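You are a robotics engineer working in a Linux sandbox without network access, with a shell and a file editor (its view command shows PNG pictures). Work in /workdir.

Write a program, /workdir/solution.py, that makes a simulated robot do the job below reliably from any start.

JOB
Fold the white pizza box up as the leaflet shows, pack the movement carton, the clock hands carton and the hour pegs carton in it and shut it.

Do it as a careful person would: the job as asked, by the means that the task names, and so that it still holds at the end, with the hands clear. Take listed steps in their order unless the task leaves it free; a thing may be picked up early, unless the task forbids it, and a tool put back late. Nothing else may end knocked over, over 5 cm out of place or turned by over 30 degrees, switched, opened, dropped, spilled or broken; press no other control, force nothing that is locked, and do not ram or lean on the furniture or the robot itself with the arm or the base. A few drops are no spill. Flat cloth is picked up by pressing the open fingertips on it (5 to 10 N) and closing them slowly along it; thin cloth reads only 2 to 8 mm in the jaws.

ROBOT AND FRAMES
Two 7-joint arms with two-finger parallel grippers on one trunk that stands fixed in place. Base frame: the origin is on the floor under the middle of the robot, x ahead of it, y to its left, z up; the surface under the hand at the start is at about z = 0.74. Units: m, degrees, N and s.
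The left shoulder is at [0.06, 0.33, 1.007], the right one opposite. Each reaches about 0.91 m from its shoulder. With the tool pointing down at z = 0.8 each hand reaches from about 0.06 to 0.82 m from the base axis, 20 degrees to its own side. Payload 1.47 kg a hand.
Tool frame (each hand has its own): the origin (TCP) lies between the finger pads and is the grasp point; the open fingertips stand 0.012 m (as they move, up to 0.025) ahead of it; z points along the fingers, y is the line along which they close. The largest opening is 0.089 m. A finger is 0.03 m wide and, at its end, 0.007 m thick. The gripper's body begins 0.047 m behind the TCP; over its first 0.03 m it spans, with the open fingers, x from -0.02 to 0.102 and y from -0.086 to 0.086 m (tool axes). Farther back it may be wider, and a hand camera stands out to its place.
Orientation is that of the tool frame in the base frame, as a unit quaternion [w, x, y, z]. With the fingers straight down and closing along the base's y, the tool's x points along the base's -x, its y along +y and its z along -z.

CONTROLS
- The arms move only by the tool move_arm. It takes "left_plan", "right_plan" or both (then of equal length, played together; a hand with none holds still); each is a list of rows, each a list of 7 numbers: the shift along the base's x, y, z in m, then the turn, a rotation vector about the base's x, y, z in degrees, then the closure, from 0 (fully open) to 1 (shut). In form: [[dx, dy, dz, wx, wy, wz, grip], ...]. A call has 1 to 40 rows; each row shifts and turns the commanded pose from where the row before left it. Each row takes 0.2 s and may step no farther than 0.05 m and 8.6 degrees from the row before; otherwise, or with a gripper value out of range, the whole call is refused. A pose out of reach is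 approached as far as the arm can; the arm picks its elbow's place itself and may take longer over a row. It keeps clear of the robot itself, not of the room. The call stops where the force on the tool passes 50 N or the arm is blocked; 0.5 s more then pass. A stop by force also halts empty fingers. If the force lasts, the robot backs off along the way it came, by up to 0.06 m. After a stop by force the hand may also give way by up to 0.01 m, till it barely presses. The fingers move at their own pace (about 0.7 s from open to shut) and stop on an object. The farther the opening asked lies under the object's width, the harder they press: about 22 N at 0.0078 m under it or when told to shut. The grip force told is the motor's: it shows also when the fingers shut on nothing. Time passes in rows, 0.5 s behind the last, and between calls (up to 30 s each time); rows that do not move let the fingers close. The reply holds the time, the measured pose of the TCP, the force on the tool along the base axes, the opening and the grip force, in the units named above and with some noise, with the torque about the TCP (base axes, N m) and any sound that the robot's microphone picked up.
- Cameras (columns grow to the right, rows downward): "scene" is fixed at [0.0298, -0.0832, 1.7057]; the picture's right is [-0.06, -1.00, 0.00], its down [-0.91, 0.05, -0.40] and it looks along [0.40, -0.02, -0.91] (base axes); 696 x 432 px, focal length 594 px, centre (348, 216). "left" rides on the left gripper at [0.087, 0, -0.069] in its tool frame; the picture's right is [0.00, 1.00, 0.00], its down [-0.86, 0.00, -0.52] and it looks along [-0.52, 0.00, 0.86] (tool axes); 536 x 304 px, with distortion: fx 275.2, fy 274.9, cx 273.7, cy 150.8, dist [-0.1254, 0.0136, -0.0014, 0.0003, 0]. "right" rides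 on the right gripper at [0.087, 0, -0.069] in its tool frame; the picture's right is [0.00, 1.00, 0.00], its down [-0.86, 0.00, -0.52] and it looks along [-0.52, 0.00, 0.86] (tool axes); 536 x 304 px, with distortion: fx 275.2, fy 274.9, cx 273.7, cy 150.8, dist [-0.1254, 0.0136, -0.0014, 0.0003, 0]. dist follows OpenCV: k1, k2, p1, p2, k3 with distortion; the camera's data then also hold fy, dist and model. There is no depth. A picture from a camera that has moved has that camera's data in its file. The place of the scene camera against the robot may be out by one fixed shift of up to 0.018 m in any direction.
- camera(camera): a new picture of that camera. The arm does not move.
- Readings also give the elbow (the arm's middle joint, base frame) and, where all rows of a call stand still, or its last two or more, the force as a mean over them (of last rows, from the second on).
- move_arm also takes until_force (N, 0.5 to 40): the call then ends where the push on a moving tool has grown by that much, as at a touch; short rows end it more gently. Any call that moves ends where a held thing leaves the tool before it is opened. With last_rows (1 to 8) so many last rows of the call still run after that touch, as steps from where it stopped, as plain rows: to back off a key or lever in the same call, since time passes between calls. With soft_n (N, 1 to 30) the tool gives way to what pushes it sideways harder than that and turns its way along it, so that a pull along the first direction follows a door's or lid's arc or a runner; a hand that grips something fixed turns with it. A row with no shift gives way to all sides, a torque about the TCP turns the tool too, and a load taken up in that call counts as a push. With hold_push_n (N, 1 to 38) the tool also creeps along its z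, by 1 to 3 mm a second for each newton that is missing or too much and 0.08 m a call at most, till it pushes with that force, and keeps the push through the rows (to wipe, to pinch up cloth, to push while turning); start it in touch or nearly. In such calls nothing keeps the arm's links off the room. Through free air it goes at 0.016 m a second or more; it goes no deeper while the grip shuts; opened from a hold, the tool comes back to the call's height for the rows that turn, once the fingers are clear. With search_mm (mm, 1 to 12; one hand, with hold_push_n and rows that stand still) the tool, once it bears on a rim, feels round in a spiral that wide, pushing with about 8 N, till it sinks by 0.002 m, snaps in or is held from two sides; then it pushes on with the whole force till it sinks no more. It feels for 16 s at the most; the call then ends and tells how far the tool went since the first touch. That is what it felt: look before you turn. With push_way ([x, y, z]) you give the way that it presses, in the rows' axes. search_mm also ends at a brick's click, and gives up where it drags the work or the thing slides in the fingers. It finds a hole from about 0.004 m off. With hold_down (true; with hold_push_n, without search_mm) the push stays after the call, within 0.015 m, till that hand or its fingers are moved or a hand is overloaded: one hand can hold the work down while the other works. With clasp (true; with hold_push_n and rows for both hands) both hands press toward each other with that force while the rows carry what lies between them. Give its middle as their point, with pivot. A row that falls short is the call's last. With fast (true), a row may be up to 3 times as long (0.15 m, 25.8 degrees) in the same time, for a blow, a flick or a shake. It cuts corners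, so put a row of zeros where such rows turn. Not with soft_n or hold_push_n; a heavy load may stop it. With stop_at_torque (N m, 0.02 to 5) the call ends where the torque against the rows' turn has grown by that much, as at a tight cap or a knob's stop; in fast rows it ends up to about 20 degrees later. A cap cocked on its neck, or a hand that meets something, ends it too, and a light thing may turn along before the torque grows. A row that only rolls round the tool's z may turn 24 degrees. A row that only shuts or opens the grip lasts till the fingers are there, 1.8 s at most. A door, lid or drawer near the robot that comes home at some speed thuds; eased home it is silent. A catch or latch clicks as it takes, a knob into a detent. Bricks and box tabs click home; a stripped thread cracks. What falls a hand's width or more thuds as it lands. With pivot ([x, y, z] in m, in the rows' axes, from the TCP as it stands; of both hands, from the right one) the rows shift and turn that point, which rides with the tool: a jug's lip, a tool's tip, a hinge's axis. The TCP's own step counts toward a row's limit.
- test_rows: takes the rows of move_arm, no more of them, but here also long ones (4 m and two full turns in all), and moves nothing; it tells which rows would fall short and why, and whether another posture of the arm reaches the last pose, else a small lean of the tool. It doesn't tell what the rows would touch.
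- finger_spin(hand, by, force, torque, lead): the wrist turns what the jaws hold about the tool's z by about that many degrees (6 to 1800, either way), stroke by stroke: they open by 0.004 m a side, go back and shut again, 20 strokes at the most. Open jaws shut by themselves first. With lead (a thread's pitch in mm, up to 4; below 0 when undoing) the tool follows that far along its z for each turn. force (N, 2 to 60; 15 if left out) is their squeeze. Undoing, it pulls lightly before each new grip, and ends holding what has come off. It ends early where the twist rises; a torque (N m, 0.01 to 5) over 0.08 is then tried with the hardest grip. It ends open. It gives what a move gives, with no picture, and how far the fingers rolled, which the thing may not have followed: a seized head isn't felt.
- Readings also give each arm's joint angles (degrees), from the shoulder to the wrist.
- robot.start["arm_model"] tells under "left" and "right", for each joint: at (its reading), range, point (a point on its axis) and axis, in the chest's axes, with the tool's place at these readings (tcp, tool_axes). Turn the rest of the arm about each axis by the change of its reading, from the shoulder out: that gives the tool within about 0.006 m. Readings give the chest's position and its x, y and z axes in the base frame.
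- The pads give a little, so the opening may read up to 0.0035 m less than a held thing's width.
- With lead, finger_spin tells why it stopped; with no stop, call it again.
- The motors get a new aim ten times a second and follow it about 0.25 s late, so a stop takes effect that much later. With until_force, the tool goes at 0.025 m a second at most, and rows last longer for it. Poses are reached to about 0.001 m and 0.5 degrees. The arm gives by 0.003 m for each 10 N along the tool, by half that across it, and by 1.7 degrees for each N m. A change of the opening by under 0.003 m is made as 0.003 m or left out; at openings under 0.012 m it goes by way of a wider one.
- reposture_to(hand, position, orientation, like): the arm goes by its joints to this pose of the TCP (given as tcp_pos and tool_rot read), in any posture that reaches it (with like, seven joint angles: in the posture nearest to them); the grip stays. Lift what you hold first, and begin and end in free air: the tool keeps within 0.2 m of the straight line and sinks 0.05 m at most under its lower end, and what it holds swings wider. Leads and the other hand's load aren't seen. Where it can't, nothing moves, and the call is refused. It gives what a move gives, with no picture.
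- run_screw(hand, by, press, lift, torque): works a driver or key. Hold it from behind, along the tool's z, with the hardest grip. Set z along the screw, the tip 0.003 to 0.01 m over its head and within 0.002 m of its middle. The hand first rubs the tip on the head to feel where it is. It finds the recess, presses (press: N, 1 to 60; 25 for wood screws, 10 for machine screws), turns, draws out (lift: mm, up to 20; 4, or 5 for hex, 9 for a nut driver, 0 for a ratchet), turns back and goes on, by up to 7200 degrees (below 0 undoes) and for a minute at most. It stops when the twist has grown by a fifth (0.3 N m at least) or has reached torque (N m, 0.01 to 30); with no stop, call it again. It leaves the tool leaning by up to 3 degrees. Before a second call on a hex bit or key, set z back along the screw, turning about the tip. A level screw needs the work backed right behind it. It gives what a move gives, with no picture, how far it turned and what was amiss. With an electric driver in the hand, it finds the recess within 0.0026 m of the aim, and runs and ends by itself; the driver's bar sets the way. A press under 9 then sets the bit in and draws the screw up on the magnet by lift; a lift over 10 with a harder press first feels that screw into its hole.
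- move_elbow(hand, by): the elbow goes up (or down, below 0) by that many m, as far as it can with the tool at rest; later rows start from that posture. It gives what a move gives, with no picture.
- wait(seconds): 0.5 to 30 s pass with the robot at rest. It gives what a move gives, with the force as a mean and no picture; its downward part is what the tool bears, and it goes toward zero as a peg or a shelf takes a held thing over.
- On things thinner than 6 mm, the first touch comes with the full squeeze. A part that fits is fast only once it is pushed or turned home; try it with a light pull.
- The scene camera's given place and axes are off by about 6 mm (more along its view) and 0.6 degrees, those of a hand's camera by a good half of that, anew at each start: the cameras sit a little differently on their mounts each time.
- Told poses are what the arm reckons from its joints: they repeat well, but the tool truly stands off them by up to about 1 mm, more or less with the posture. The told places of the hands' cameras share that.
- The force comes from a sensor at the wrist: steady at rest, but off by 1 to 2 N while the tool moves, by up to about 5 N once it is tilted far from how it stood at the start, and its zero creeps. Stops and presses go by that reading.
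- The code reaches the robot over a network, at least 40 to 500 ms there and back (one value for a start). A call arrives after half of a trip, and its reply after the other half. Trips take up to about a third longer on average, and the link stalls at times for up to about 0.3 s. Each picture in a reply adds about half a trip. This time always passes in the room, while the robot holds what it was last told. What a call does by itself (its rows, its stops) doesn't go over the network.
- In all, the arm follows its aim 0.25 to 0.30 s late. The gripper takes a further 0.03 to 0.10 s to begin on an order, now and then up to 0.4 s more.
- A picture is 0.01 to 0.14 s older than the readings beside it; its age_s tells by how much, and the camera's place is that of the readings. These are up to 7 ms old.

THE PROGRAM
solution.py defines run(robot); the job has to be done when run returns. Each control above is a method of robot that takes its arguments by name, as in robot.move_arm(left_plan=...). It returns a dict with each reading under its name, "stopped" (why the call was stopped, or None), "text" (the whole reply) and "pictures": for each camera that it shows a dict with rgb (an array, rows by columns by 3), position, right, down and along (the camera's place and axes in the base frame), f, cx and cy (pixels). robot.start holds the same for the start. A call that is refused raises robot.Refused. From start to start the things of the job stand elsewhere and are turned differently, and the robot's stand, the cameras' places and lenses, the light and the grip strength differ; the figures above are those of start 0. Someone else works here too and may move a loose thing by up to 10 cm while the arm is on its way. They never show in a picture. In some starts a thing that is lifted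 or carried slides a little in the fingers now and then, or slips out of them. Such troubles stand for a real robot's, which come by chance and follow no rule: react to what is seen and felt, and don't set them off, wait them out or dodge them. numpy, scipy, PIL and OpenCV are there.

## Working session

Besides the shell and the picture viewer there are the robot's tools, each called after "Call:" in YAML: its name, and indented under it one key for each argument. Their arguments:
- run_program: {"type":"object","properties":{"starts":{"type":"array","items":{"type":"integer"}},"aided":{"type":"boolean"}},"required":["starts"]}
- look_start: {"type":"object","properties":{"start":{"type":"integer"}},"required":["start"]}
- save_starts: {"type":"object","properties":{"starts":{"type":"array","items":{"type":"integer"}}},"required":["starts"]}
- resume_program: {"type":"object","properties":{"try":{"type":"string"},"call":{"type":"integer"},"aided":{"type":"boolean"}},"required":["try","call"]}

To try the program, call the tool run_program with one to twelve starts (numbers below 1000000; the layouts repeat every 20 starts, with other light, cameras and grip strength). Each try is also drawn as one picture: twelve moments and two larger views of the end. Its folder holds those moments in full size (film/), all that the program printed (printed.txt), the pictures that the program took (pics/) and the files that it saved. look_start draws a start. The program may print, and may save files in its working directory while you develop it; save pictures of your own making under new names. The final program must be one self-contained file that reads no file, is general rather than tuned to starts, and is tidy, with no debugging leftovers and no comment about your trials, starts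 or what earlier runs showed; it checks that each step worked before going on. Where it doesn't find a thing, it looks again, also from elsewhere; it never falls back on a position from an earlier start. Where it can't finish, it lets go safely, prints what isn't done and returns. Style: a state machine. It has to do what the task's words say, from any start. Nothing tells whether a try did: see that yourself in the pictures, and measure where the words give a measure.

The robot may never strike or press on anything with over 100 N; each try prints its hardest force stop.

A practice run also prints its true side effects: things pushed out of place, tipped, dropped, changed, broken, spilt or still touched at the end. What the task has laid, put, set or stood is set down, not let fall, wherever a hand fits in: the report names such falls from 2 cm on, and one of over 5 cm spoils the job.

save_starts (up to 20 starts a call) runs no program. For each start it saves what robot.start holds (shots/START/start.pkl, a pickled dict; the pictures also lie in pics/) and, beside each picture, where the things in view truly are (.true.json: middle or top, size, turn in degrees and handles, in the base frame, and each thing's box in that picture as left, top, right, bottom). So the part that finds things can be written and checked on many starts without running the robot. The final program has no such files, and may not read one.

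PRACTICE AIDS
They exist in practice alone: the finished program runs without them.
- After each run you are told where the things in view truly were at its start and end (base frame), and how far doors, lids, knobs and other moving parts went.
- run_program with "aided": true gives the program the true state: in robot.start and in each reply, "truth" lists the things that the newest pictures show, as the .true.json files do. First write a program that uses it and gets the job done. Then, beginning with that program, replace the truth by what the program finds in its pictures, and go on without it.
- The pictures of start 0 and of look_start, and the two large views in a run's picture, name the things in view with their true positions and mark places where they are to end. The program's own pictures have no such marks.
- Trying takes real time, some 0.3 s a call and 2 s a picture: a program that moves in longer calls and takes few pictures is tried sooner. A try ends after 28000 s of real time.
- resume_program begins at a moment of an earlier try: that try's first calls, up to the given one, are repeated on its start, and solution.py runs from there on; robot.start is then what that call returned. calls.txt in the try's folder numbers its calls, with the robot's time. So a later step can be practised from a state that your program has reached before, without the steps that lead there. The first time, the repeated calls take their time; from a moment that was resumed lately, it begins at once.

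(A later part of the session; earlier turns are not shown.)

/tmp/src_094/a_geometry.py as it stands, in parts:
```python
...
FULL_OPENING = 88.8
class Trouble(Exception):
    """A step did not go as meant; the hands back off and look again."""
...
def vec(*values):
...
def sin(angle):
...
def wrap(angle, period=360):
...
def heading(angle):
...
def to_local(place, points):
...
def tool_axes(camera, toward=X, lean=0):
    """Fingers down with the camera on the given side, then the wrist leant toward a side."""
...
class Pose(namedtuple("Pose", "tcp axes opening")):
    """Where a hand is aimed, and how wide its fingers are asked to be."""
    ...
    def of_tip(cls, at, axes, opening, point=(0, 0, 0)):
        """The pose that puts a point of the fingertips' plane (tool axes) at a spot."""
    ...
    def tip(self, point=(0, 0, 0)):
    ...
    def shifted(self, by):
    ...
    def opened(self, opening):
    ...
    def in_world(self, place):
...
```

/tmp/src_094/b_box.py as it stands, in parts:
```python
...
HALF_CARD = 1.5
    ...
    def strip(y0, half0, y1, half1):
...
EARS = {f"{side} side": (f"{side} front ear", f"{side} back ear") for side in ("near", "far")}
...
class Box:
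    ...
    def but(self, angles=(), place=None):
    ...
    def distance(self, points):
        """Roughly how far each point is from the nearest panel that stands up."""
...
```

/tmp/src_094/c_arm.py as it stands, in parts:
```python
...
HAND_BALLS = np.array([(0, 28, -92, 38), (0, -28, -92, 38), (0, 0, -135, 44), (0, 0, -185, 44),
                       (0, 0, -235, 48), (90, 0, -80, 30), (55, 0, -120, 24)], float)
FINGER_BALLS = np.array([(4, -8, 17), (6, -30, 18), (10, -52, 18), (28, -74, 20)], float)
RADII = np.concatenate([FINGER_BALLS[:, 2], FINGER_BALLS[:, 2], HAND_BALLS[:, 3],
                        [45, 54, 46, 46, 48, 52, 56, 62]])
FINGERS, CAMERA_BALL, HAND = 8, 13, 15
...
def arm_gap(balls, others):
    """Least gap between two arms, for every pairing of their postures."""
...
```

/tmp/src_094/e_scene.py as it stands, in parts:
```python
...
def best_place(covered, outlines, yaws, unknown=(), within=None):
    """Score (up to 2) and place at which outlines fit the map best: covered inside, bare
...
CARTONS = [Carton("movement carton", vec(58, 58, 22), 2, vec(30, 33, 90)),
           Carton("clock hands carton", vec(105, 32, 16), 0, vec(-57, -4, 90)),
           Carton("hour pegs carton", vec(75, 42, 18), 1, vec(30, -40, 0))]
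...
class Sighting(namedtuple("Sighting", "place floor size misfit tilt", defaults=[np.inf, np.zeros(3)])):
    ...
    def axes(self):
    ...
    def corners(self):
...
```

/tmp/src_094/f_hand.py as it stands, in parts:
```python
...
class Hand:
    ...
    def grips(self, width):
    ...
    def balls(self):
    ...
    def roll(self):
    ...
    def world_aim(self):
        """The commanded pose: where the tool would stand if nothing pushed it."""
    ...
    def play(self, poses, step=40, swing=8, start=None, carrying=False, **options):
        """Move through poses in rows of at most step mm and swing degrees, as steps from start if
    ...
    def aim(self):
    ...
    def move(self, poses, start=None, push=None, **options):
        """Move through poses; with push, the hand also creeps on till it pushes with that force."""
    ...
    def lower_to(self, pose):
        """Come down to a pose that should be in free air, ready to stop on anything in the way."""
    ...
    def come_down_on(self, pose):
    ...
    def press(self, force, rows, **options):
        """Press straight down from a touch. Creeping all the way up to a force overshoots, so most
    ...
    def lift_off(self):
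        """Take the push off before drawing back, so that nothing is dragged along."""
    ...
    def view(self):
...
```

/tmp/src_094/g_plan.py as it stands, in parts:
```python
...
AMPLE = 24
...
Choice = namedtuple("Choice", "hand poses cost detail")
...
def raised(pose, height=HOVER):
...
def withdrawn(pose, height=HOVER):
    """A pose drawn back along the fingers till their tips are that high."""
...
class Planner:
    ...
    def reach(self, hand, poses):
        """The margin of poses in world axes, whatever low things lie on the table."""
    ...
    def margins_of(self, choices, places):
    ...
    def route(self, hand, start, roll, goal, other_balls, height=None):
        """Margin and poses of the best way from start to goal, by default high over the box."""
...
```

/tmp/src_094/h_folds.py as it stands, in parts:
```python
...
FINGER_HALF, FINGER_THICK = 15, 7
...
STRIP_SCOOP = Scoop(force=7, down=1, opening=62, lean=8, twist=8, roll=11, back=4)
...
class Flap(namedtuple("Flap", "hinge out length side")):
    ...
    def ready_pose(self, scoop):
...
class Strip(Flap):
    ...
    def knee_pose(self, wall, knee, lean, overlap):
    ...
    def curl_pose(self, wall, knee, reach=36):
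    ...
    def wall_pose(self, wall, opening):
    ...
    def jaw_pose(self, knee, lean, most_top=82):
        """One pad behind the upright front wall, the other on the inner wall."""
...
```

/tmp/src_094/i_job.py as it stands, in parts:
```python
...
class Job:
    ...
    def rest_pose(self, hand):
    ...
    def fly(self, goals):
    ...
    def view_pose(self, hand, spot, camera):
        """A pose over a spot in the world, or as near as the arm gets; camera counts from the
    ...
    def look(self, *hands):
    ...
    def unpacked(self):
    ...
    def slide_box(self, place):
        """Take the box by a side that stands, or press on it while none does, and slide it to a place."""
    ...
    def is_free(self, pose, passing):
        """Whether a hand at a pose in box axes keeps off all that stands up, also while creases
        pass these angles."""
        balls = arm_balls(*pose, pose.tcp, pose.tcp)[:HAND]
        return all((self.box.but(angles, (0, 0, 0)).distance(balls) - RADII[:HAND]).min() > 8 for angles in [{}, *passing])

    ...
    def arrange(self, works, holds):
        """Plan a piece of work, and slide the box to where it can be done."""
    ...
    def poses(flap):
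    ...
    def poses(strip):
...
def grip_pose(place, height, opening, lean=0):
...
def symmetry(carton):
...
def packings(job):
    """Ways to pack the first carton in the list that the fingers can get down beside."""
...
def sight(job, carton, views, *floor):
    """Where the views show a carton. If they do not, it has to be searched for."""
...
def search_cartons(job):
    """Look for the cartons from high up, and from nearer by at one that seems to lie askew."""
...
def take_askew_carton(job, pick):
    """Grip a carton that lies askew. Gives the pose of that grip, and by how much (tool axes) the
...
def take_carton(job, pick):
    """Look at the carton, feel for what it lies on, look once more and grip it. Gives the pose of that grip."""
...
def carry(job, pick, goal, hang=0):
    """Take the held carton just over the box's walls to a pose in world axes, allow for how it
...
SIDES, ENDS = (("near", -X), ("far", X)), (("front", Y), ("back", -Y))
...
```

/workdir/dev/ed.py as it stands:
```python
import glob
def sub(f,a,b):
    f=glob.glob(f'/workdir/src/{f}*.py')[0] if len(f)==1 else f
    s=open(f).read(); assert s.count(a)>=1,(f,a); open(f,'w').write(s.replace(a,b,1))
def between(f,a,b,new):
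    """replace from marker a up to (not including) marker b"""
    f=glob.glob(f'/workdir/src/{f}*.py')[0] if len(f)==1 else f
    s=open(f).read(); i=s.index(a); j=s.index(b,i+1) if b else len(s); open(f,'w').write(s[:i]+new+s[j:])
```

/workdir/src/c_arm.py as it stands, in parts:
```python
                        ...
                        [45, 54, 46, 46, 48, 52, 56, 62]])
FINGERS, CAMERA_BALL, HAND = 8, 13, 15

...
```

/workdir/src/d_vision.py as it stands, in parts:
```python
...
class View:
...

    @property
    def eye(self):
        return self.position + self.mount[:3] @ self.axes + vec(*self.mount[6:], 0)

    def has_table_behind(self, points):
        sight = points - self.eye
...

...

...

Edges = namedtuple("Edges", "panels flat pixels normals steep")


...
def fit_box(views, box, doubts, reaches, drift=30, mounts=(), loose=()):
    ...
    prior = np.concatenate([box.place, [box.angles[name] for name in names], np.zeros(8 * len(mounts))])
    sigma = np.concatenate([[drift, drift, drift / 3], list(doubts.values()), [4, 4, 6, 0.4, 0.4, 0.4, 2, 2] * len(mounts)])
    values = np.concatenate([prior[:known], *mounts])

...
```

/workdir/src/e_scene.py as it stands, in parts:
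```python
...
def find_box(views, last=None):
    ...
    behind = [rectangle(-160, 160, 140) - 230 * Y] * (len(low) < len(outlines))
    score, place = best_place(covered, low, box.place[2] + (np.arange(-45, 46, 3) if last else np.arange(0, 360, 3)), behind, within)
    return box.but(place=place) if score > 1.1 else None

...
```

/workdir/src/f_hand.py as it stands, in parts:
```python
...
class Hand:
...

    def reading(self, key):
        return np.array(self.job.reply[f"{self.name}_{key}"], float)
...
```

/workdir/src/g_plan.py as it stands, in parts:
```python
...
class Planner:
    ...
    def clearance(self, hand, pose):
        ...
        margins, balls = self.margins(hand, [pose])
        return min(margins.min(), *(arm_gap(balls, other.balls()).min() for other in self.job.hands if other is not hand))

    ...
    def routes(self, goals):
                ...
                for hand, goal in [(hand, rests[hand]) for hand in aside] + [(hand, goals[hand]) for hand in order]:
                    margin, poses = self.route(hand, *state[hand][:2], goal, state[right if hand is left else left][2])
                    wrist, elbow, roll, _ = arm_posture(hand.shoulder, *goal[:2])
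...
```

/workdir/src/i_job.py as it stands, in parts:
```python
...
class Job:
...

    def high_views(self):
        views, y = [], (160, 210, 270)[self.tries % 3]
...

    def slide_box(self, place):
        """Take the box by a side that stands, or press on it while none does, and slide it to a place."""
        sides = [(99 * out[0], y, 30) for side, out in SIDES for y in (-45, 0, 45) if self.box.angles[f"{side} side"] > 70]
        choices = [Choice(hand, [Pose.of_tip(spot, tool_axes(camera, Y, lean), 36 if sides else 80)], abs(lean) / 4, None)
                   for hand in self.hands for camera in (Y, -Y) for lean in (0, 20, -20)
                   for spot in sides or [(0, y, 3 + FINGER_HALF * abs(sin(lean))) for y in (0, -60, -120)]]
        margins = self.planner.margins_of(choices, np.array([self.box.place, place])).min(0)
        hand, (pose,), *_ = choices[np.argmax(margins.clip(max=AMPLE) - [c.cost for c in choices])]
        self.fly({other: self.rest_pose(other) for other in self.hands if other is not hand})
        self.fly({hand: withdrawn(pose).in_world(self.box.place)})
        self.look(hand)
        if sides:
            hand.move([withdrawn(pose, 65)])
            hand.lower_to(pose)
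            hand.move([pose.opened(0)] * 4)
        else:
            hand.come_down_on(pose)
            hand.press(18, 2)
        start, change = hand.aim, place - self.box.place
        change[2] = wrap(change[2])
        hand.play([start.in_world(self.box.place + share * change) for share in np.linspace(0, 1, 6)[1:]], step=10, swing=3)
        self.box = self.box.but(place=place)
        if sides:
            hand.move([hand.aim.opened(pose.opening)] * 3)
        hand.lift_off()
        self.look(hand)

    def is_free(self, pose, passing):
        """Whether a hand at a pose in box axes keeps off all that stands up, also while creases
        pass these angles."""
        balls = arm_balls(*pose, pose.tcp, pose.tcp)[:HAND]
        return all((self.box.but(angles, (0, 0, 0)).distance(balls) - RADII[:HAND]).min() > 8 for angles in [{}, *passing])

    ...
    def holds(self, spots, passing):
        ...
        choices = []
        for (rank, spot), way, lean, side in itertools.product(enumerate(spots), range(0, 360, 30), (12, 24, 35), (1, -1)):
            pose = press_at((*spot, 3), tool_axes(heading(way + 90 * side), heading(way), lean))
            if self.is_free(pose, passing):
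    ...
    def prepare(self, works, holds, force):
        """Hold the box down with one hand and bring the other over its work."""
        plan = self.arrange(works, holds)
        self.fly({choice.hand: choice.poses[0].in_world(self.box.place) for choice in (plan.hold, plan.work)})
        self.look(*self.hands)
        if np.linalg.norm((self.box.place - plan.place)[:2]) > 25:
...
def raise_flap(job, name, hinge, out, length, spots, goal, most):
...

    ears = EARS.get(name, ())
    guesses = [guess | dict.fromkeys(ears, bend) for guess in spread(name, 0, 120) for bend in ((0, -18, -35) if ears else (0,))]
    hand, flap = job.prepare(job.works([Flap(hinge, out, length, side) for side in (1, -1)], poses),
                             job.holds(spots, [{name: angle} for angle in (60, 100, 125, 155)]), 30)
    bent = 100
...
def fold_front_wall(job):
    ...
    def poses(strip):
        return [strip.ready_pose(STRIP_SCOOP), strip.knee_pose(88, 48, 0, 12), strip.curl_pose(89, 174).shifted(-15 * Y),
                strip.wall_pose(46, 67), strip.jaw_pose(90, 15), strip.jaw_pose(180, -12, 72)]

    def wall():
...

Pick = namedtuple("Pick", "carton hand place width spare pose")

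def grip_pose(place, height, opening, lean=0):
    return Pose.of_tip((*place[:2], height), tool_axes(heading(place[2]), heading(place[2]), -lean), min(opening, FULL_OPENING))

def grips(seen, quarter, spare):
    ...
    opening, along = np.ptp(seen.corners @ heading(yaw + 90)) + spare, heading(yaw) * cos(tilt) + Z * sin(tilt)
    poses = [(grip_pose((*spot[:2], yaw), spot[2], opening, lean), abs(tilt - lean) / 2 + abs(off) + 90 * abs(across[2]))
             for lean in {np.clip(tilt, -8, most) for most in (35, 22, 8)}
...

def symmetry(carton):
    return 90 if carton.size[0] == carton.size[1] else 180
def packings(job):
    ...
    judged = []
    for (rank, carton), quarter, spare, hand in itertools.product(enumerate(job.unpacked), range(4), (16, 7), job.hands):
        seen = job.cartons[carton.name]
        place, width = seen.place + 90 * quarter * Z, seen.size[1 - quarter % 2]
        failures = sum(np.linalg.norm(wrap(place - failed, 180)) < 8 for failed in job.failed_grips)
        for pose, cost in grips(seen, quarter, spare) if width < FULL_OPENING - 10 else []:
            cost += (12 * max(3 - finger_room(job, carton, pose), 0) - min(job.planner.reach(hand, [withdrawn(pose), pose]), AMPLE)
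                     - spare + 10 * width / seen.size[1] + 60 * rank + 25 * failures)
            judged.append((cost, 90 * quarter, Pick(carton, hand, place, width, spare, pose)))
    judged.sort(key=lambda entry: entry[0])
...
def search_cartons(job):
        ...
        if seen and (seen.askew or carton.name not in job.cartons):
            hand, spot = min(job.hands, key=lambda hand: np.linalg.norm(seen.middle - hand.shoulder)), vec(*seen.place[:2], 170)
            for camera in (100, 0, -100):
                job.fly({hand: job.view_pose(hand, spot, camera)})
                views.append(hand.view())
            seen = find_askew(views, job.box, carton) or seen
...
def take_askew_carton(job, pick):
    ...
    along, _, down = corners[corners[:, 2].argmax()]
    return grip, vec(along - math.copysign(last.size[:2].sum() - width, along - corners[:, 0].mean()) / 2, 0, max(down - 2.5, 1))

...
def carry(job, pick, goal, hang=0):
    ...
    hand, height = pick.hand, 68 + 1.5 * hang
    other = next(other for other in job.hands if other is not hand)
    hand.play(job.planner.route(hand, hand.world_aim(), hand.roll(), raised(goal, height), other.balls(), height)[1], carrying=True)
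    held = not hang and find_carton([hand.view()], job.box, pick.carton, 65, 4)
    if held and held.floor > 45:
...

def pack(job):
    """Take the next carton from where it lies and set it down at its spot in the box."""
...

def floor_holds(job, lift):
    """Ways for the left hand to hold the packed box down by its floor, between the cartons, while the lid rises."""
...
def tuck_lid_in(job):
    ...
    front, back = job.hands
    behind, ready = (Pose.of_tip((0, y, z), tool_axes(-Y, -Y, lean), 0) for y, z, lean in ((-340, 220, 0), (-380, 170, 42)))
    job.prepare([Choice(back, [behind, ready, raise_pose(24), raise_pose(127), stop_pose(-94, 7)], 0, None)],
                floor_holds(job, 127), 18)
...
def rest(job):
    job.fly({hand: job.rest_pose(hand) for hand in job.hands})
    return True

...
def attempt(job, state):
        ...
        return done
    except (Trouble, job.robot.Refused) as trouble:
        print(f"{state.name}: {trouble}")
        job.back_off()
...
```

```bash
cd /workdir/dev; grep -n "FINGERS\|CAMERA_BALL" *.py | head -3; python3 - <<'E'
from ed import *
sub('c','FINGERS, CAMERA_BALL, HAND = 8, 13, 15','HAND = 2 * len(FINGER_BALLS) + len(HAND_BALLS)  # the balls up to here belong to the hand')
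sub('d','''    sigma = np.concatenate([[drift, drift, drift / 3], list(doubts.values()), [4, 4, 6, 0.4, 0.4, 0.4, 2, 2] * len(mounts)])''',
'''    sigma = vec(drift, drift, drift / 3, *doubts.values(), *MOUNT_DOUBTS * len(mounts))''')
sub('d','''Edges = namedtuple("Edges", "panels flat pixels normals steep")
''','''MOUNT_DOUBTS = (4, 4, 6, 0.4, 0.4, 0.4, 2, 2)
Edges = namedtuple("Edges", "panels flat pixels normals steep")
''')
sub('e','''    score, place = best_place(covered, low, box.place[2] + (np.arange(-45, 46, 3) if last else np.arange(0, 360, 3)), behind, within)
''','''    yaws = box.place[2] + (np.arange(-45, 46, 3) if last else np.arange(0, 360, 3))
    score, place = best_place(covered, low, yaws, behind, within)
''')
sub('g','''        return min(margins.min(), *(arm_gap(balls, other.balls()).min() for other in self.job.hands if other is not hand))''',
'''        return min(margins.min(), arm_gap(balls, hand.other.balls()).min())''')
sub('g','''                    margin, poses = self.route(hand, *state[hand][:2], goal, state[right if hand is left else left][2])''',
'''                    margin, poses = self.route(hand, *state[hand][:2], goal, state[hand.other][2])''')
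sub('f','''    def reading(self, key):''','''    @property
    def other(self):
        return next(hand for hand in self.job.hands if hand is not self)

    def reading(self, key):''')
between('i','    def slide_box(self, place):','    def is_free(self','''    def slide_box(self, place):
        """Take the box by a side that stands, or press on it while none does, and slide it to a place."""
        sides = [(99 * out[0], y, 30) for side, out in SIDES for y in (-45, 0, 45)
                 if self.box.angles[f"{side} side"] > 70]
        choices = []
        for hand, camera, lean in itertools.product(self.hands, (Y, -Y), (0, 20, -20)):
            for spot in sides or [(0, y, 3 + FINGER_HALF * abs(sin(lean))) for y in (0, -60, -120)]:
                pose = Pose.of_tip(spot, tool_axes(camera, Y, lean), 36 if sides else 80)
                choices.append(Choice(hand, [pose], abs(lean) / 4, None))
        margins = self.planner.margins_of(choices, np.array([self.box.place, place])).min(0)
        hand, (pose,), *_ = choices[np.argmax(margins.clip(max=AMPLE) - [c.cost for c in choices])]
        self.park(hand.other)
        self.fly({hand: withdrawn(pose).in_world(self.box.place)})
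        self.look(hand)
        if sides:
            hand.move([withdrawn(pose, 65)])
            hand.lower_to(pose)
            hand.move([pose.opened(0)] * 4)
        else:
            hand.come_down_on(pose)
            hand.press(18, 2)
        start, change = hand.aim, place - self.box.place
        change[2] = wrap(change[2])
        hand.play([start.in_world(self.box.place + share * change) for share in np.linspace(0, 1, 6)[1:]],
                  step=10, swing=3, **({} if sides else dict(hold_push_n=18, push_way=[0, 0, -1])))
        self.box = self.box.but(place=place)
        if sides:
            hand.move([hand.aim.opened(pose.opening)] * 3)
        hand.lift_off()
        self.look(hand)

''')
sub('i','''    def high_views(self):''','''    def park(self, *hands):
        self.fly({hand: self.rest_pose(hand) for hand in hands})

    def high_views(self):''')
sub('i','''        for (rank, spot), way, lean, side in itertools.product(enumerate(spots), range(0, 360, 30), (12, 24, 35), (1, -1)):
            pose''','''        stances = list(itertools.product(range(0, 360, 30), (12, 24, 35), (1, -1)))
        for (rank, spot), (way, lean, side) in itertools.product(enumerate(spots), stances):
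            pose''')
sub('i','''        """Hold the box down with one hand and bring the other over its work."""
''','''        """Hold the box down with one hand and bring the other over its work."""
        if not holds:
            raise Trouble("there is no spot to hold the box by")
''')
sub('i','''    ears = EARS.get(name, ())
    guesses = [guess | dict.fromkeys(ears, bend) for guess in spread(name, 0, 120) for bend in ((0, -18, -35) if ears else (0,))]
''','''    ears = EARS.get(name, ())
    guesses = [guess | dict.fromkeys(ears, bend)
               for guess in spread(name, 0, 120) for bend in ((0, -18, -35) if ears else (0,))]
''')
sub('i','''        return [strip.ready_pose(STRIP_SCOOP), strip.knee_pose(88, 48, 0, 12), strip.curl_pose(89, 174).shifted(-15 * Y),
                strip.wall_pose(46, 67), strip.jaw_pose(90, 15), strip.jaw_pose(180, -12, 72)]''',
'''        return [strip.ready_pose(STRIP_SCOOP), strip.knee_pose(88, 48, 0, 12),
                strip.curl_pose(89, 174).shifted(-15 * Y), strip.wall_pose(46, 67),
                strip.jaw_pose(90, 15), strip.jaw_pose(180, -12, 72)]''')
sub('i','''    return Pose.of_tip((*place[:2], height), tool_axes(heading(place[2]), heading(place[2]), -lean), min(opening, FULL_OPENING))''',
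'''    along = heading(place[2])
    return Pose.of_tip((*place[:2], height), tool_axes(along, along, -lean), min(opening, FULL_OPENING))''')
between('i','''    poses = [(grip_pose((*spot[:2], yaw), spot[2], opening, lean), abs(tilt''','def symmetry','''    poses = []
    for lean, off in itertools.product({np.clip(tilt, -8, most) for most in (35, 22, 8)}, (0, -10, 10)):
        x, y, height = seen.middle + off * along
        pose = grip_pose((x, y, yaw), height, opening, lean)
        poses.append((pose.shifted(4 * pose.axes[:, 2]), abs(tilt - lean) / 2 + abs(off) + 90 * abs(across[2])))
    return poses


def finger_room(job, carton, pose):
    """How far the fingers at a pose in world axes keep from the walls and from the other cartons."""
    points = np.array([pose.tip((x, side * (pose.opening / 2 + out), -back))
                       for out, back in FINGER_PROFILE for x in (-15, -5, 5, 15) for side in (1, -1)])
    gaps, low = [job.box.distance(points).min() - HALF_CARD], points[:-8]
    for other in CARTONS:
        if other is not carton and other.name in job.cartons:
            place, _, size, *_ = job.cartons[other.name]
            packed = other.name in job.packed
            local = to_local(other.spot, to_local(job.box.place, low)) if packed else to_local(place, low)
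            gaps.append((abs(local) - size / 2)[:, :2].max(1).min())
    return min(gaps)


''')
sub('i','''Pick = namedtuple(''','''FINGER_PROFILE = ((0, 4), (7, 10), (13, 10), (16, 42))  # mm out from the pad, mm back from the tip
Pick = namedtuple(''')
sub('i','''    for (rank, carton), quarter, spare, hand in itertools.product(enumerate(job.unpacked), range(4), (16, 7), job.hands):
        seen = job.cartons[carton.name]
''','''    for carton, quarter, spare, hand in itertools.product(job.unpacked, range(4), (16, 7), job.hands):
        seen, rank = job.cartons[carton.name], job.unpacked.index(carton)
''')
sub('i','''            cost += (12 * max(3 - finger_room(job, carton, pose), 0) - min(job.planner.reach(hand, [withdrawn(pose), pose]), AMPLE)
                     - spare + 10 * width / seen.size[1] + 60 * rank + 25 * failures)
''','''            cost += 12 * max(3 - finger_room(job, carton, pose), 0) + 10 * width / seen.size[1] - spare
            cost += 60 * rank + 25 * failures - min(job.planner.reach(hand, [withdrawn(pose), pose]), AMPLE)
''')
sub('i','''            hand, spot = min(job.hands, key=lambda hand: np.linalg.norm(seen.middle - hand.shoulder)), vec(*seen.place[:2], 170)
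            for camera in (100, 0, -100):
                job.fly({hand: job.view_pose(hand, spot, camera)})
''','''            hand = min(job.hands, key=lambda hand: np.linalg.norm(seen.middle - hand.shoulder))
            for camera in (100, 0, -100):
                job.fly({hand: job.view_pose(hand, vec(*seen.place[:2], 170), camera)})
''')
sub('i','''    return grip, vec(along - math.copysign(last.size[:2].sum() - width, along - corners[:, 0].mean()) / 2, 0, max(down - 2.5, 1))''',
'''    to_end = math.copysign(last.size[:2].sum() - width, along - corners[:, 0].mean()) / 2
    return grip, vec(along - to_end, 0, max(down - 2.5, 1))''')
sub('i','''    other = next(other for other in job.hands if other is not hand)
    hand.play(job.planner.route(hand, hand.world_aim(), hand.roll(), raised(goal, height), other.balls(), height)[1], carrying=True)
''','''    _, route = job.planner.route(hand, hand.world_aim(), hand.roll(), raised(goal, height), hand.other.balls(), height)
    hand.play(route, carrying=True)
''')
between('i','def pack(job):','def floor_holds','''def note_packed(job, carton):
    """Count a carton as packed if it was seen lying flat at its spot in the box."""
    seen = job.cartons[carton.name]
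    along, across, _ = to_local(carton.spot, to_local(job.box.place, seen.middle))
    turned = wrap(seen.place[2] - job.box.place[2] - carton.spot[2], symmetry(carton))
    there = abs(along) < 9 and abs(across) < 6 and abs(turned) < 8 and not seen.askew
    job.packed += [carton.name] * bool(there)
    return there


def pack(job):
    """Take the next carton from where it lies and set it down at its spot in the box."""
    if job.tries > 2 or any(carton.name not in job.cartons for carton in job.unpacked):
        search_cartons(job)
        if any(note_packed(job, carton) for carton in job.unpacked):
            return True
    plan = job.arrange(packings(job), [])
    pick = carton, hand, _, width, *_ = plan.work.detail
    job.park(hand.other)
    job.fly({hand: plan.work.poses[0].opened(0).in_world(job.box.place)})
    job.look(hand)
    if job.cartons[carton.name].askew:
        grip, droop = take_askew_carton(job, pick)
    else:
        grip, droop = take_carton(job, pick), np.zeros(3)
    goal = plan.work.poses[1].in_world(job.box.place)
    try:
        placed = carry(job, pick, goal.shifted(-goal.axes @ droop), droop[2])
    except Trouble:
        if not hand.grips(width):
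            raise
        placed = False
    if not placed:
        carry(job, pick, grip, droop[2])
    hand.move([hand.aim.opened(width + 12)] * 3)
    hand.move([raised(hand.aim)])
    sight(job, carton, job.look(hand) if placed else [hand.view()], 3)
    return note_packed(job, carton)


''')
sub('i','''    job.packed += [carton.name] * bool(there)
    return there
''','''    if there:
        job.packed.append(carton.name)
    return there
''')
sub('i','''    behind, ready = (Pose.of_tip((0, y, z), tool_axes(-Y, -Y, lean), 0) for y, z, lean in ((-340, 220, 0), (-380, 170, 42)))
''','''    behind = Pose.of_tip((0, -340, 220), tool_axes(-Y), 0)
    ready = Pose.of_tip((0, -380, 170), tool_axes(-Y, -Y, 42), 0)
''')
sub('i','''    job.fly({hand: job.rest_pose(hand) for hand in job.hands})
    return True''','''    job.park(*job.hands)
    return True''')
sub('i','''    except (Trouble, job.robot.Refused) as trouble:
        print(f"{state.name}: {trouble}")''','''    except (Trouble, job.robot.Refused, np.linalg.LinAlgError) as trouble:
        print(f"{state.name}: {trouble}")''')
E
cd ..; awk 'length>120{print FILENAME":"FNR": "length}' src/*.py | tr '\n' ' '; python3 dev/build.py tries=6
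```

```text
src/i_job.py:131: 123 
```

```bash
cd /workdir/dev; sed -n 131p ../src/i_job.py; python3 - <<'E'
from ed import *
sub('i','''        return all((self.box.but(angles, (0, 0, 0)).distance(balls) - RADII[:HAND]).min() > 8 for angles in [{}, *passing])''',
'''        boxes = [self.box.but(angles, (0, 0, 0)) for angles in [{}, *passing]]
        return all((box.distance(balls) - RADII[:HAND]).min() > 8 for box in boxes)''')
E
cd ..; python3 dev/build.py tries=6
```

```text
        return all((self.box.but(angles, (0, 0, 0)).distance(balls) - RADII[:HAND]).min() > 8 for angles in [{}, *passing])
```

Call:
run_program:
  starts: [55,58,59,79,70,80,82,89,91,93]
  aided: true

```text
start 55: the program ran to its end; ended at 1332 s after 595 calls; force stops 0; side effects: none; picture: runs/095_start55/film.png
truly, at the start (base frame, m): white pizza box middle [0.448, -0.061, 0.741], turned 161.0 degrees; movement carton middle [0.355, 0.162, 0.763], turned -82.0 degrees; white pizza box inside top [0.448, -0.063, 0.743], turned 161.0 degrees; clock hands carton middle [0.439, 0.173, 0.76], turned -82.0 degrees; hour pegs carton middle [0.513, 0.184, 0.761], turned -82.0 degrees; white pizza box back wall middle [0.409, -0.171, 0.741], turned to -0.0 degrees (shut 90.0, open 0.0); white pizza box left back ear middle [0.524, -0.211, 0.741], turned to 0.0 degrees (shut 90.0, open 0.0); white pizza box left side middle [0.562, -0.102, 0.741], turned to -0.0 degrees (shut 90.0, open 0.0); white pizza box right back ear middle [0.296, -0.13, 0.741], turned to 0.0 degrees (shut 90.0, open 0.0); white pizza box right side middle [0.334, -0.021, 0.741], turned to 0.0 degrees (shut 90.0, open 0.0); white pizza box lid middle [0.373, -0.276, 0.741], turned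 to -0.0 degrees (shut 90.0, open 0.0); order goods board middle [0.434, 0.173, 0.746], turned -82.0 degrees; white pizza box front wall middle [0.487, 0.048, 0.741], turned to -0.0 degrees (shut 90.0, open 0.0); white pizza box left lid wing middle [0.476, -0.316, 0.741], turned to 0.0 degrees (shut 90.0, open 0.0); white pizza box wall top middle [0.496, 0.075, 0.741], turned to -0.0 degrees (shut 90.0, open 0.0); white pizza box left front ear middle [0.601, 0.009, 0.741], turned to 0.0 degrees (shut 90.0, open 0.0)
truly, at the end (base frame, m): white pizza box middle [0.457, -0.111, 0.741], turned 179.0 degrees; green cloth middle [0.532, 0.479, 0.757], its own corners [[0.491, 0.594, 0.741], [0.52, 0.502, 0.74], [0.648, 0.383, 0.741], [0.468, 0.442, 0.741]], 25% lying open; white pizza box back wall middle [0.455, -0.204, 0.766], turned to 87.5 degrees (shut 90.0, open 0.0); order goods board middle [0.434, 0.172, 0.746], turned -82.0 degrees; white pizza box left back ear middle [0.524, -0.201, 0.766], turned to 89.4 degrees (shut 90.0, open 0.0); white pizza box right lid wing middle [0.366, -0.114, 0.771], turned to 95.9 degrees (shut 90.0, open 0.0); white pizza box lid middle [0.456, -0.118, 0.79], turned to 92.9 degrees (shut 90.0, open 0.0); white pizza box right side middle [0.36, -0.11, 0.766], turned to 89.3 degrees (shut 90.0, open 0.0)
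truly, parts that move: white pizza box back wall turns from 90 (shut) to 0 (open) degrees: -0 at the start, -0.2 to 90.5 on the way, 87.5 at the end; white pizza box left back ear turns from 90 (shut) to 0 (open) degrees: 0 at the start, -27.5 to 153.4 on the way, 89.4 at the end; white pizza box left side turns from 90 (shut) to 0 (open) degrees: -0 at the start, -0 to 145.9 on the way, 90.2 at the end; white pizza box right back ear turns from 90 (shut) to 0 (open) degrees: 0 at the start, -29.6 to 150.7 on the way, 89.4 at the end; white pizza box right side turns from 90 (shut) to 0 (open) degrees: 0 at the start, 0 to 147 on the way, 89.3 at the end; white pizza box lid turns from 90 (shut) to 0 (open) degrees: -0 at the start, -0.4 to 92.9 on the way, 92.9 at the end; white pizza box front wall turns from 90 (shut) to 0 (open) degrees: -0 at the start, -0 to 90.9 on the way, 89.4 at the end; white pizza box left lid wing turns from 90 (shut) to 0 (open) degrees: 0 at the start, 0 to 168.8 on the way, 98.6 at the end
find the things: the box is not where it was
The box is folded, packed and shut.

start 58: the program ran to its end; ended at 965 s after 501 calls; force stops 0; side effects: none; picture: runs/095_start58/film.png
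truly, at the start (base frame, m): white pizza box middle [0.429, -0.141, 0.741], turned 177.0 degrees; movement carton middle [0.358, 0.19, 0.763], turned -90.0 degrees; white pizza box inside top [0.429, -0.143, 0.743], turned 177.0 degrees; clock hands carton middle [0.443, 0.19, 0.76], turned -90.0 degrees; hour pegs carton middle [0.518, 0.19, 0.761], turned -90.0 degrees; order goods board middle [0.438, 0.19, 0.746], turned -90.0 degrees; white pizza box inner wall middle [0.438, 0.03, 0.741], turned to 0.0 degrees (shut 90.0, open 0.0); white pizza box front wall middle [0.435, -0.025, 0.741], turned to -0.0 degrees (shut 90.0, open 0.0); white pizza box left side middle [0.55, -0.148, 0.741], turned to 0.0 degrees (shut 90.0, open 0.0); white pizza box back wall middle [0.423, -0.257, 0.741], turned to -0.0 degrees (shut 90.0, open 0.0); white pizza box wall top middle [0.437, 0.003, 0.741], turned to -0.0 degrees (shut 90.0, open 0.0); white pizza box right side middle [0.308, -0.135, 0.741], turned to 0.0 degrees (shut 90.0, open 0.0); white pizza box left front ear middle [0.556, -0.03, 0.741], turned to -0.0 degrees (shut 90.0, open 0.0); white pizza box left back ear middle [0.544, -0.263, 0.741], turned to 0.0 degrees (shut 90.0, open 0.0); white pizza box right front ear middle [0.314, -0.018, 0.741], turned to -0.0 degrees (shut 90.0, open 0.0); box folding leaflet middle [0.708, -0.217, 0.873], turned -94.0 degrees
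truly, at the end (base frame, m): white pizza box middle [0.454, -0.158, 0.741], turned 171.0 degrees; green cloth middle [0.532, 0.479, 0.757], its own corners [[0.491, 0.594, 0.741], [0.52, 0.502, 0.74], [0.648, 0.383, 0.741], [0.468, 0.442, 0.741]], 25% lying open; white pizza box back wall middle [0.439, -0.249, 0.766], turned to 87.4 degrees (shut 90.0, open 0.0); white pizza box left back ear middle [0.508, -0.256, 0.766], turned to 89.4 degrees (shut 90.0, open 0.0); order goods board middle [0.438, 0.19, 0.746], turned -90.0 degrees; white pizza box lid middle [0.453, -0.165, 0.791], turned to 92.4 degrees (shut 90.0, open 0.0); white pizza box right side middle [0.358, -0.143, 0.766], turned to 89.2 degrees (shut 90.0, open 0.0); white pizza box left lid wing middle [0.542, -0.175, 0.772], turned to 96.8 degrees (shut 90.0, open 0.0)
truly, parts that move: white pizza box inner wall turns from 90 (shut) to 0 (open) degrees: 0 at the start, 0 to 110.2 on the way, 88.8 at the end; white pizza box front wall turns from 90 (shut) to 0 (open) degrees: -0 at the start, -0 to 90.9 on the way, 89.4 at the end; white pizza box left side turns from 90 (shut) to 0 (open) degrees: 0 at the start, 0 to 145.7 on the way, 90 at the end; white pizza box back wall turns from 90 (shut) to 0 (open) degrees: -0 at the start, -0.1 to 90.5 on the way, 87.4 at the end; white pizza box wall top turns from 90 (shut) to 0 (open) degrees: -0 at the start, -0 to 97.3 on the way, 90.4 at the end; white pizza box right side turns from 90 (shut) to 0 (open) degrees: 0 at the start, 0 to 146.1 on the way, 89.2 at the end; white pizza box left front ear turns from 90 (shut) to 0 (open) degrees: -0 at the start, -26.9 to 149.3 on the way, 89.6 at the end; white pizza box left back ear turns from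 90 (shut) to 0 (open) degrees: 0 at the start, -26.9 to 154.5 on the way, 89.4 at the end
The box is folded, packed and shut.

start 59: the program ran to its end; ended at 1094 s after 521 calls; force stops 0; side effects: none; picture: runs/095_start59/film.png
truly, at the start (base frame, m): white pizza box middle [0.515, -0.295, 0.741], turned -167.0 degrees; movement carton middle [0.62, 0.063, 0.763], turned 107.0 degrees; white pizza box inside top [0.515, -0.297, 0.743], turned -167.0 degrees; clock hands carton middle [0.538, 0.039, 0.76], turned 107.0 degrees; hour pegs carton middle [0.466, 0.017, 0.761], turned 107.0 degrees; order goods board middle [0.543, 0.04, 0.746], turned 107.0 degrees; white pizza box right side middle [0.396, -0.322, 0.741], turned to 0.0 degrees (shut 90.0, open 0.0); white pizza box inner wall middle [0.477, -0.128, 0.741], turned to 0.0 degrees (shut 90.0, open 0.0); white pizza box right back ear middle [0.422, -0.435, 0.741], turned to 0.0 degrees (shut 90.0, open 0.0); green cloth middle [0.582, 0.329, 0.757], its own corners [[0.541, 0.444, 0.741], [0.57, 0.353, 0.74], [0.698, 0.233, 0.741], [0.517, 0.293, 0.741]], 25% lying open; white pizza box wall top middle [0.483, -0.155, 0.741], turned to -0.0 degrees (shut 90.0, open 0.0); white pizza box right front ear middle [0.371, -0.207, 0.741], turned to -0.0 degrees (shut 90.0, open 0.0); white pizza box back wall middle [0.54, -0.409, 0.741], turned to -0.0 degrees (shut 90.0, open 0.0); white pizza box front wall middle [0.489, -0.182, 0.741], turned to -0.0 degrees (shut 90.0, open 0.0); white pizza box right lid wing middle [0.457, -0.544, 0.741], turned to 0.0 degrees (shut 90.0, open 0.0); white pizza box left front ear middle [0.607, -0.154, 0.741], turned to -0.0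 degrees (shut 90.0, open 0.0)
truly, at the end (base frame, m): white pizza box middle [0.399, -0.213, 0.741], turned 180.0 degrees; white pizza box inside top [0.399, -0.214, 0.743], turned 180.0 degrees; white pizza box back wall middle [0.399, -0.305, 0.766], turned to 87.5 degrees (shut 90.0, open 0.0); white pizza box left back ear middle [0.468, -0.301, 0.766], turned to 89.4 degrees (shut 90.0, open 0.0); white pizza box lid middle [0.399, -0.22, 0.79], turned to 93.0 degrees (shut 90.0, open 0.0); white pizza box right lid wing middle [0.309, -0.216, 0.771], turned to 95.5 degrees (shut 90.0, open 0.0); white pizza box right side middle [0.303, -0.212, 0.766], turned to 89.8 degrees (shut 90.0, open 0.0); green cloth middle [0.582, 0.329, 0.757], its own corners [[0.541, 0.444, 0.741], [0.57, 0.353, 0.74], [0.698, 0.233, 0.741], [0.517, 0.293, 0.741]], 25% lying open; white pizza box left lid wing middle [0.489, -0.217, 0.771], turned to 96.5 degrees (shut 90.0, open 0.0); white pizza box left side middle [0.496, -0.213, 0.766], turned to 89.3 degrees (shut 90.0, open 0.0); white pizza box wall top middle [0.4, -0.124, 0.791], turned to 90.2 degrees (shut 90.0, open 0.0); white pizza box lid flap middle [0.4, -0.132, 0.769], turned to 86.6 degrees (shut 90.0, open 0.0); white pizza box inner wall middle [0.4, -0.128, 0.766], turned to 89.0 degrees (shut 90.0, open 0.0); white pizza box front wall middle [0.4, -0.121, 0.766], turned to 89.4 degrees (shut 90.0, open 0.0)
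truly, parts that move: white pizza box right side turns from 90 (shut) to 0 (open) degrees: 0 at the start, 0 to 146.9 on the way, 89.8 at the end; white pizza box inner wall turns from 90 (shut) to 0 (open) degrees: 0 at the start, 0 to 109.8 on the way, 89 at the end; white pizza box right back ear turns from 90 (shut) to 0 (open) degrees: 0 at the start, -28.3 to 153.1 on the way, 89.4 at the end; white pizza box wall top turns from 90 (shut) to 0 (open) degrees: -0 at the start, -0 to 97 on the way, 90.2 at the end; white pizza box right front ear turns from 90 (shut) to 0 (open) degrees: -0 at the start, -28.4 to 150.6 on the way, 89.6 at the end; white pizza box back wall turns from 90 (shut) to 0 (open) degrees: -0 at the start, -0.1 to 90.5 on the way, 87.5 at the end; white pizza box front wall turns from 90 (shut) to 0 (open) degrees: -0 at the start, -0 to 90.7 on the way, 89.4 at the end; white pizza box right lid wing turns from 90 (shut) to 0 (open) degrees: 0 at the start, 0 to 164.4 on the way, 95.5 at the end
The box is folded, packed and shut.

start 79: the program ran to its end; ended at 893 s after 415 calls; force stops 0; side effects: none; picture: runs/095_start79/film.png
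truly, at the start (base frame, m): white pizza box middle [0.515, -0.295, 0.741], turned -167.0 degrees; movement carton middle [0.62, 0.063, 0.763], turned 107.0 degrees; white pizza box inside top [0.515, -0.297, 0.743], turned -167.0 degrees; clock hands carton middle [0.538, 0.039, 0.76], turned 107.0 degrees; hour pegs carton middle [0.466, 0.017, 0.761], turned 107.0 degrees; white pizza box right back ear middle [0.422, -0.435, 0.741], turned to 0.0 degrees (shut 90.0, open 0.0); white pizza box back wall middle [0.54, -0.409, 0.741], turned to -0.0 degrees (shut 90.0, open 0.0); white pizza box right side middle [0.396, -0.322, 0.741], turned to 0.0 degrees (shut 90.0, open 0.0); white pizza box right lid wing middle [0.457, -0.544, 0.741], turned to 0.0 degrees (shut 90.0, open 0.0); order goods board middle [0.543, 0.04, 0.746], turned 107.0 degrees; white pizza box lid middle [0.564, -0.517, 0.741], turned to 0.0 degrees (shut 90.0, open 0.0); white pizza box left back ear middle [0.658, -0.382, 0.741], turned to 0.0 degrees (shut 90.0, open 0.0); white pizza box right front ear middle [0.371, -0.207, 0.741], turned to -0.0 degrees (shut 90.0, open 0.0); white pizza box inner wall middle [0.477, -0.128, 0.741], turned to 0.0 degrees (shut 90.0, open 0.0); white pizza box front wall middle [0.489, -0.182, 0.741], turned to -0.0 degrees (shut 90.0, open 0.0); white pizza box left side middle [0.633, -0.269, 0.741], turned to 0.0 degrees (shut 90.0, open 0.0)
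truly, at the end (base frame, m): white pizza box middle [0.418, -0.229, 0.742], turned -164.0 degrees; movement carton middle [0.62, 0.063, 0.763], turned 107.0 degrees; white pizza box inside top [0.418, -0.23, 0.743], turned -164.0 degrees; clock hands carton middle [0.538, 0.039, 0.76], turned 107.0 degrees; hour pegs carton middle [0.466, 0.017, 0.761], turned 107.0 degrees; white pizza box right back ear middle [0.375, -0.333, 0.766], turned to 88.4 degrees (shut 90.0, open 0.0); white pizza box right lid wing middle [0.373, -0.481, 0.742], turned to 0.1 degrees (shut 90.0, open 0.0); white pizza box left back ear middle [0.509, -0.296, 0.766], turned to 87.7 degrees (shut 90.0, open 0.0); white pizza box back wall middle [0.449, -0.341, 0.742], turned to -0.0 degrees (shut 90.0, open 0.0); white pizza box lid middle [0.479, -0.448, 0.741], turned to 0.0 degrees (shut 90.0, open 0.0); white pizza box right side middle [0.325, -0.255, 0.766], turned to 89.7 degrees (shut 90.0, open 0.0); white pizza box left side middle [0.511, -0.203, 0.766], turned to 89.3 degrees (shut 90.0, open 0.0); white pizza box wall top middle [0.394, -0.144, 0.791], turned to 90.6 degrees (shut 90.0, open 0.0); white pizza box lid flap middle [0.508, -0.55, 0.742], turned to 0.0 degrees (shut 90.0, open 0.0); white pizza box inner wall middle [0.395, -0.147, 0.766], turned to 88.6 degrees (shut 90.0, open 0.0); white pizza box front wall middle [0.393, -0.14, 0.766], turned to 89.4 degrees (shut 90.0, open 0.0)
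truly, parts that move: white pizza box right back ear turns from 90 (shut) to 0 (open) degrees: 0 at the start, -33.4 to 155.1 on the way, 88.4 at the end; white pizza box back wall turns from 90 (shut) to 0 (open) degrees: -0 at the start, -0.3 to -0 on the way, -0 at the end; white pizza box right side turns from 90 (shut) to 0 (open) degrees: 0 at the start, 0 to 147.8 on the way, 89.7 at the end; white pizza box right lid wing turns from 90 (shut) to 0 (open) degrees: 0 at the start, 0 to 0.1 on the way, 0.1 at the end; white pizza box lid turns from 90 (shut) to 0 (open) degrees: 0 at the start, 0 to 0.2 on the way, 0 at the end; white pizza box left back ear turns from 90 (shut) to 0 (open) degrees: 0 at the start, -35.7 to 153.7 on the way, 87.7 at the end; white pizza box right front ear turns from 90 (shut) to 0 (open) degrees: -0 at the start, -33.5 to 150.2 on the way, 89.6 at the end; white pizza box inner wall turns from 90 (shut) to 0 (open) degrees: 0 at the start, 0 to 110.1 on the way, 88.6 at the end
raise the near wing: stopped in row 3 (left hand): the arm was blocked (hand on something outside); the commanded pose is now the measured one
raise the near wing: stopped in row 3 (left hand): the arm was blocked (hand on something outside); the commanded pose is now the measured one
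raise the near wing: stopped in row 3 (left hand): the arm was blocked (hand on something outside); the commanded pose is now the measured one
raise the near wing: the edge slipped off the finger
raise the near wing: stopped in row 3 (left hand): the arm was blocked (hand on something outside); the commanded pose is now the measured one
raise the near wing: stopped in row 3 (left hand): the arm was blocked (hand on something outside); the commanded pose is now the measured one
Not done: raise the near wing, raise the far wing, raise the lid's flap, pack the first carton, pack the second carton, pack the third carton, crease the back wall, shut the lid, take the hands away

start 70: the program ran to its end; ended at 1135 s after 610 calls; force stops 1, the hardest at 50 N; side effects: none; picture: runs/095_start70/film.png
truly, at the start (base frame, m): white pizza box middle [0.416, -0.118, 0.741], turned 169.0 degrees; movement carton middle [0.329, 0.129, 0.763], turned -77.0 degrees; white pizza box inside top [0.416, -0.119, 0.743], turned 169.0 degrees; clock hands carton middle [0.412, 0.148, 0.76], turned -77.0 degrees; hour pegs carton middle [0.485, 0.166, 0.761], turned -77.0 degrees; green cloth middle [0.482, 0.429, 0.757], its own corners [[0.441, 0.544, 0.741], [0.47, 0.453, 0.74], [0.598, 0.333, 0.741], [0.417, 0.393, 0.741]], 25% lying open; order goods board middle [0.407, 0.147, 0.746], turned -77.0 degrees; white pizza box back wall middle [0.395, -0.232, 0.741], turned to -0.0 degrees (shut 90.0, open 0.0); white pizza box left side middle [0.535, -0.14, 0.741], turned to 0.0 degrees (shut 90.0, open 0.0); white pizza box left back ear middle [0.514, -0.254, 0.741], turned to 0.0 degrees (shut 90.0, open 0.0); white pizza box inner wall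 middle [0.448, 0.051, 0.741], turned to -0.0 degrees (shut 90.0, open 0.0); white pizza box right side middle [0.297, -0.095, 0.741], turned to 0.0 degrees (shut 90.0, open 0.0); white pizza box front wall middle [0.438, -0.003, 0.741], turned to -0.0 degrees (shut 90.0, open 0.0); white pizza box right back ear middle [0.276, -0.209, 0.741], turned to 0.0 degrees (shut 90.0, open 0.0); box folding leaflet middle [0.686, -0.278, 0.873], turned -92.0 degrees; white pizza box lid middle [0.374, -0.341, 0.741], turned to 0.0 degrees (shut 90.0, open 0.0)
truly, at the end (base frame, m): white pizza box middle [0.351, -0.255, 0.741], turned 179.0 degrees; white pizza box back wall middle [0.35, -0.347, 0.766], turned to 87.5 degrees (shut 90.0, open 0.0); white pizza box left back ear middle [0.419, -0.344, 0.766], turned to 89.4 degrees (shut 90.0, open 0.0); white pizza box lid middle [0.35, -0.262, 0.79], turned to 92.8 degrees (shut 90.0, open 0.0); white pizza box right lid wing middle [0.26, -0.258, 0.771], turned to 94.6 degrees (shut 90.0, open 0.0); white pizza box right side middle [0.254, -0.254, 0.766], turned to 89.8 degrees (shut 90.0, open 0.0); white pizza box left lid wing middle [0.44, -0.259, 0.771], turned to 96.0 degrees (shut 90.0, open 0.0); white pizza box left side middle [0.447, -0.256, 0.766], turned to 89.5 degrees (shut 90.0, open 0.0); white pizza box wall top middle [0.351, -0.166, 0.79], turned to 92.4 degrees (shut 90.0, open 0.0); white pizza box lid flap middle [0.351, -0.174, 0.769], turned to 86.8 degrees (shut 90.0, open 0.0); white pizza box inner wall middle [0.351, -0.17, 0.766], turned to 86.8 degrees (shut 90.0, open 0.0); white pizza box front wall middle [0.352, -0.163, 0.766], turned to 89.4 degrees (shut 90.0, open 0.0); order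 goods board middle [0.407, 0.147, 0.746], turned -77.0 degrees; box folding leaflet middle [0.686, -0.278, 0.873], turned -92.0 degrees
truly, parts that move: white pizza box back wall turns from 90 (shut) to 0 (open) degrees: -0 at the start, -0.3 to 90.5 on the way, 87.5 at the end; white pizza box left side turns from 90 (shut) to 0 (open) degrees: 0 at the start, 0 to 147.3 on the way, 89.5 at the end; white pizza box left back ear turns from 90 (shut) to 0 (open) degrees: 0 at the start, -30.4 to 153.8 on the way, 89.4 at the end; white pizza box inner wall turns from 90 (shut) to 0 (open) degrees: -0 at the start, -0 to 110.5 on the way, 86.8 at the end; white pizza box right side turns from 90 (shut) to 0 (open) degrees: 0 at the start, 0 to 146 on the way, 89.8 at the end; white pizza box front wall turns from 90 (shut) to 0 (open) degrees: -0 at the start, -0 to 90.6 on the way, 89.4 at the end; white pizza box right back ear turns from 90 (shut) to 0 (open) degrees: 0 at the start, -27.7 to 151.9 on the way, 89.4 at the end; white pizza box lid turns from 90 (shut) to 0 (open) degrees: 0 at the start, 0 to 92.8 on the way, 92.8 at the end
fold and lock the front wall: stopped in row 15 (right hand): the force on the tool passed its limit at 50 N (the readings are from after the stop); the commanded pose is now the measured one
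The box is folded, packed and shut.

start 80: the program ran to its end; ended at 328 s after 165 calls; force stops 0; side effects: none; picture: runs/095_start80/film.png
truly, at the start (base frame, m): white pizza box middle [0.423, -0.136, 0.741], turned -174.0 degrees; movement carton middle [0.559, 0.179, 0.763], turned 100.0 degrees; white pizza box inside top [0.423, -0.138, 0.743], turned -174.0 degrees; clock hands carton middle [0.475, 0.163, 0.76], turned 100.0 degrees; hour pegs carton middle [0.401, 0.15, 0.761], turned 100.0 degrees; white pizza box back wall middle [0.436, -0.252, 0.741], turned to -0.0 degrees (shut 90.0, open 0.0); white pizza box left side middle [0.543, -0.123, 0.741], turned to 0.0 degrees (shut 90.0, open 0.0); box folding leaflet middle [0.672, -0.198, 0.873], turned -84.0 degrees; white pizza box front wall middle [0.41, -0.021, 0.741], turned to -0.0 degrees (shut 90.0, open 0.0); white pizza box right side middle [0.303, -0.15, 0.741], turned to 0.0 degrees (shut 90.0, open 0.0); white pizza box left back ear middle [0.556, -0.238, 0.741], turned to 0.0 degrees (shut 90.0, open 0.0); white pizza box wall top middle [0.407, 0.007, 0.741], turned to -0.0 degrees (shut 90.0, open 0.0); white pizza box right back ear middle [0.316, -0.265, 0.741], turned to 0.0 degrees (shut 90.0, open 0.0); white pizza box left front ear middle [0.53, -0.006, 0.741], turned to -0.0 degrees (shut 90.0, open 0.0); white pizza box inner wall middle [0.404, 0.034, 0.741], turned to 0.0 degrees (shut 90.0, open 0.0); white pizza box right front ear middle [0.29, -0.033, 0.741], turned to -0.0 degrees (shut 90.0, open 0.0)
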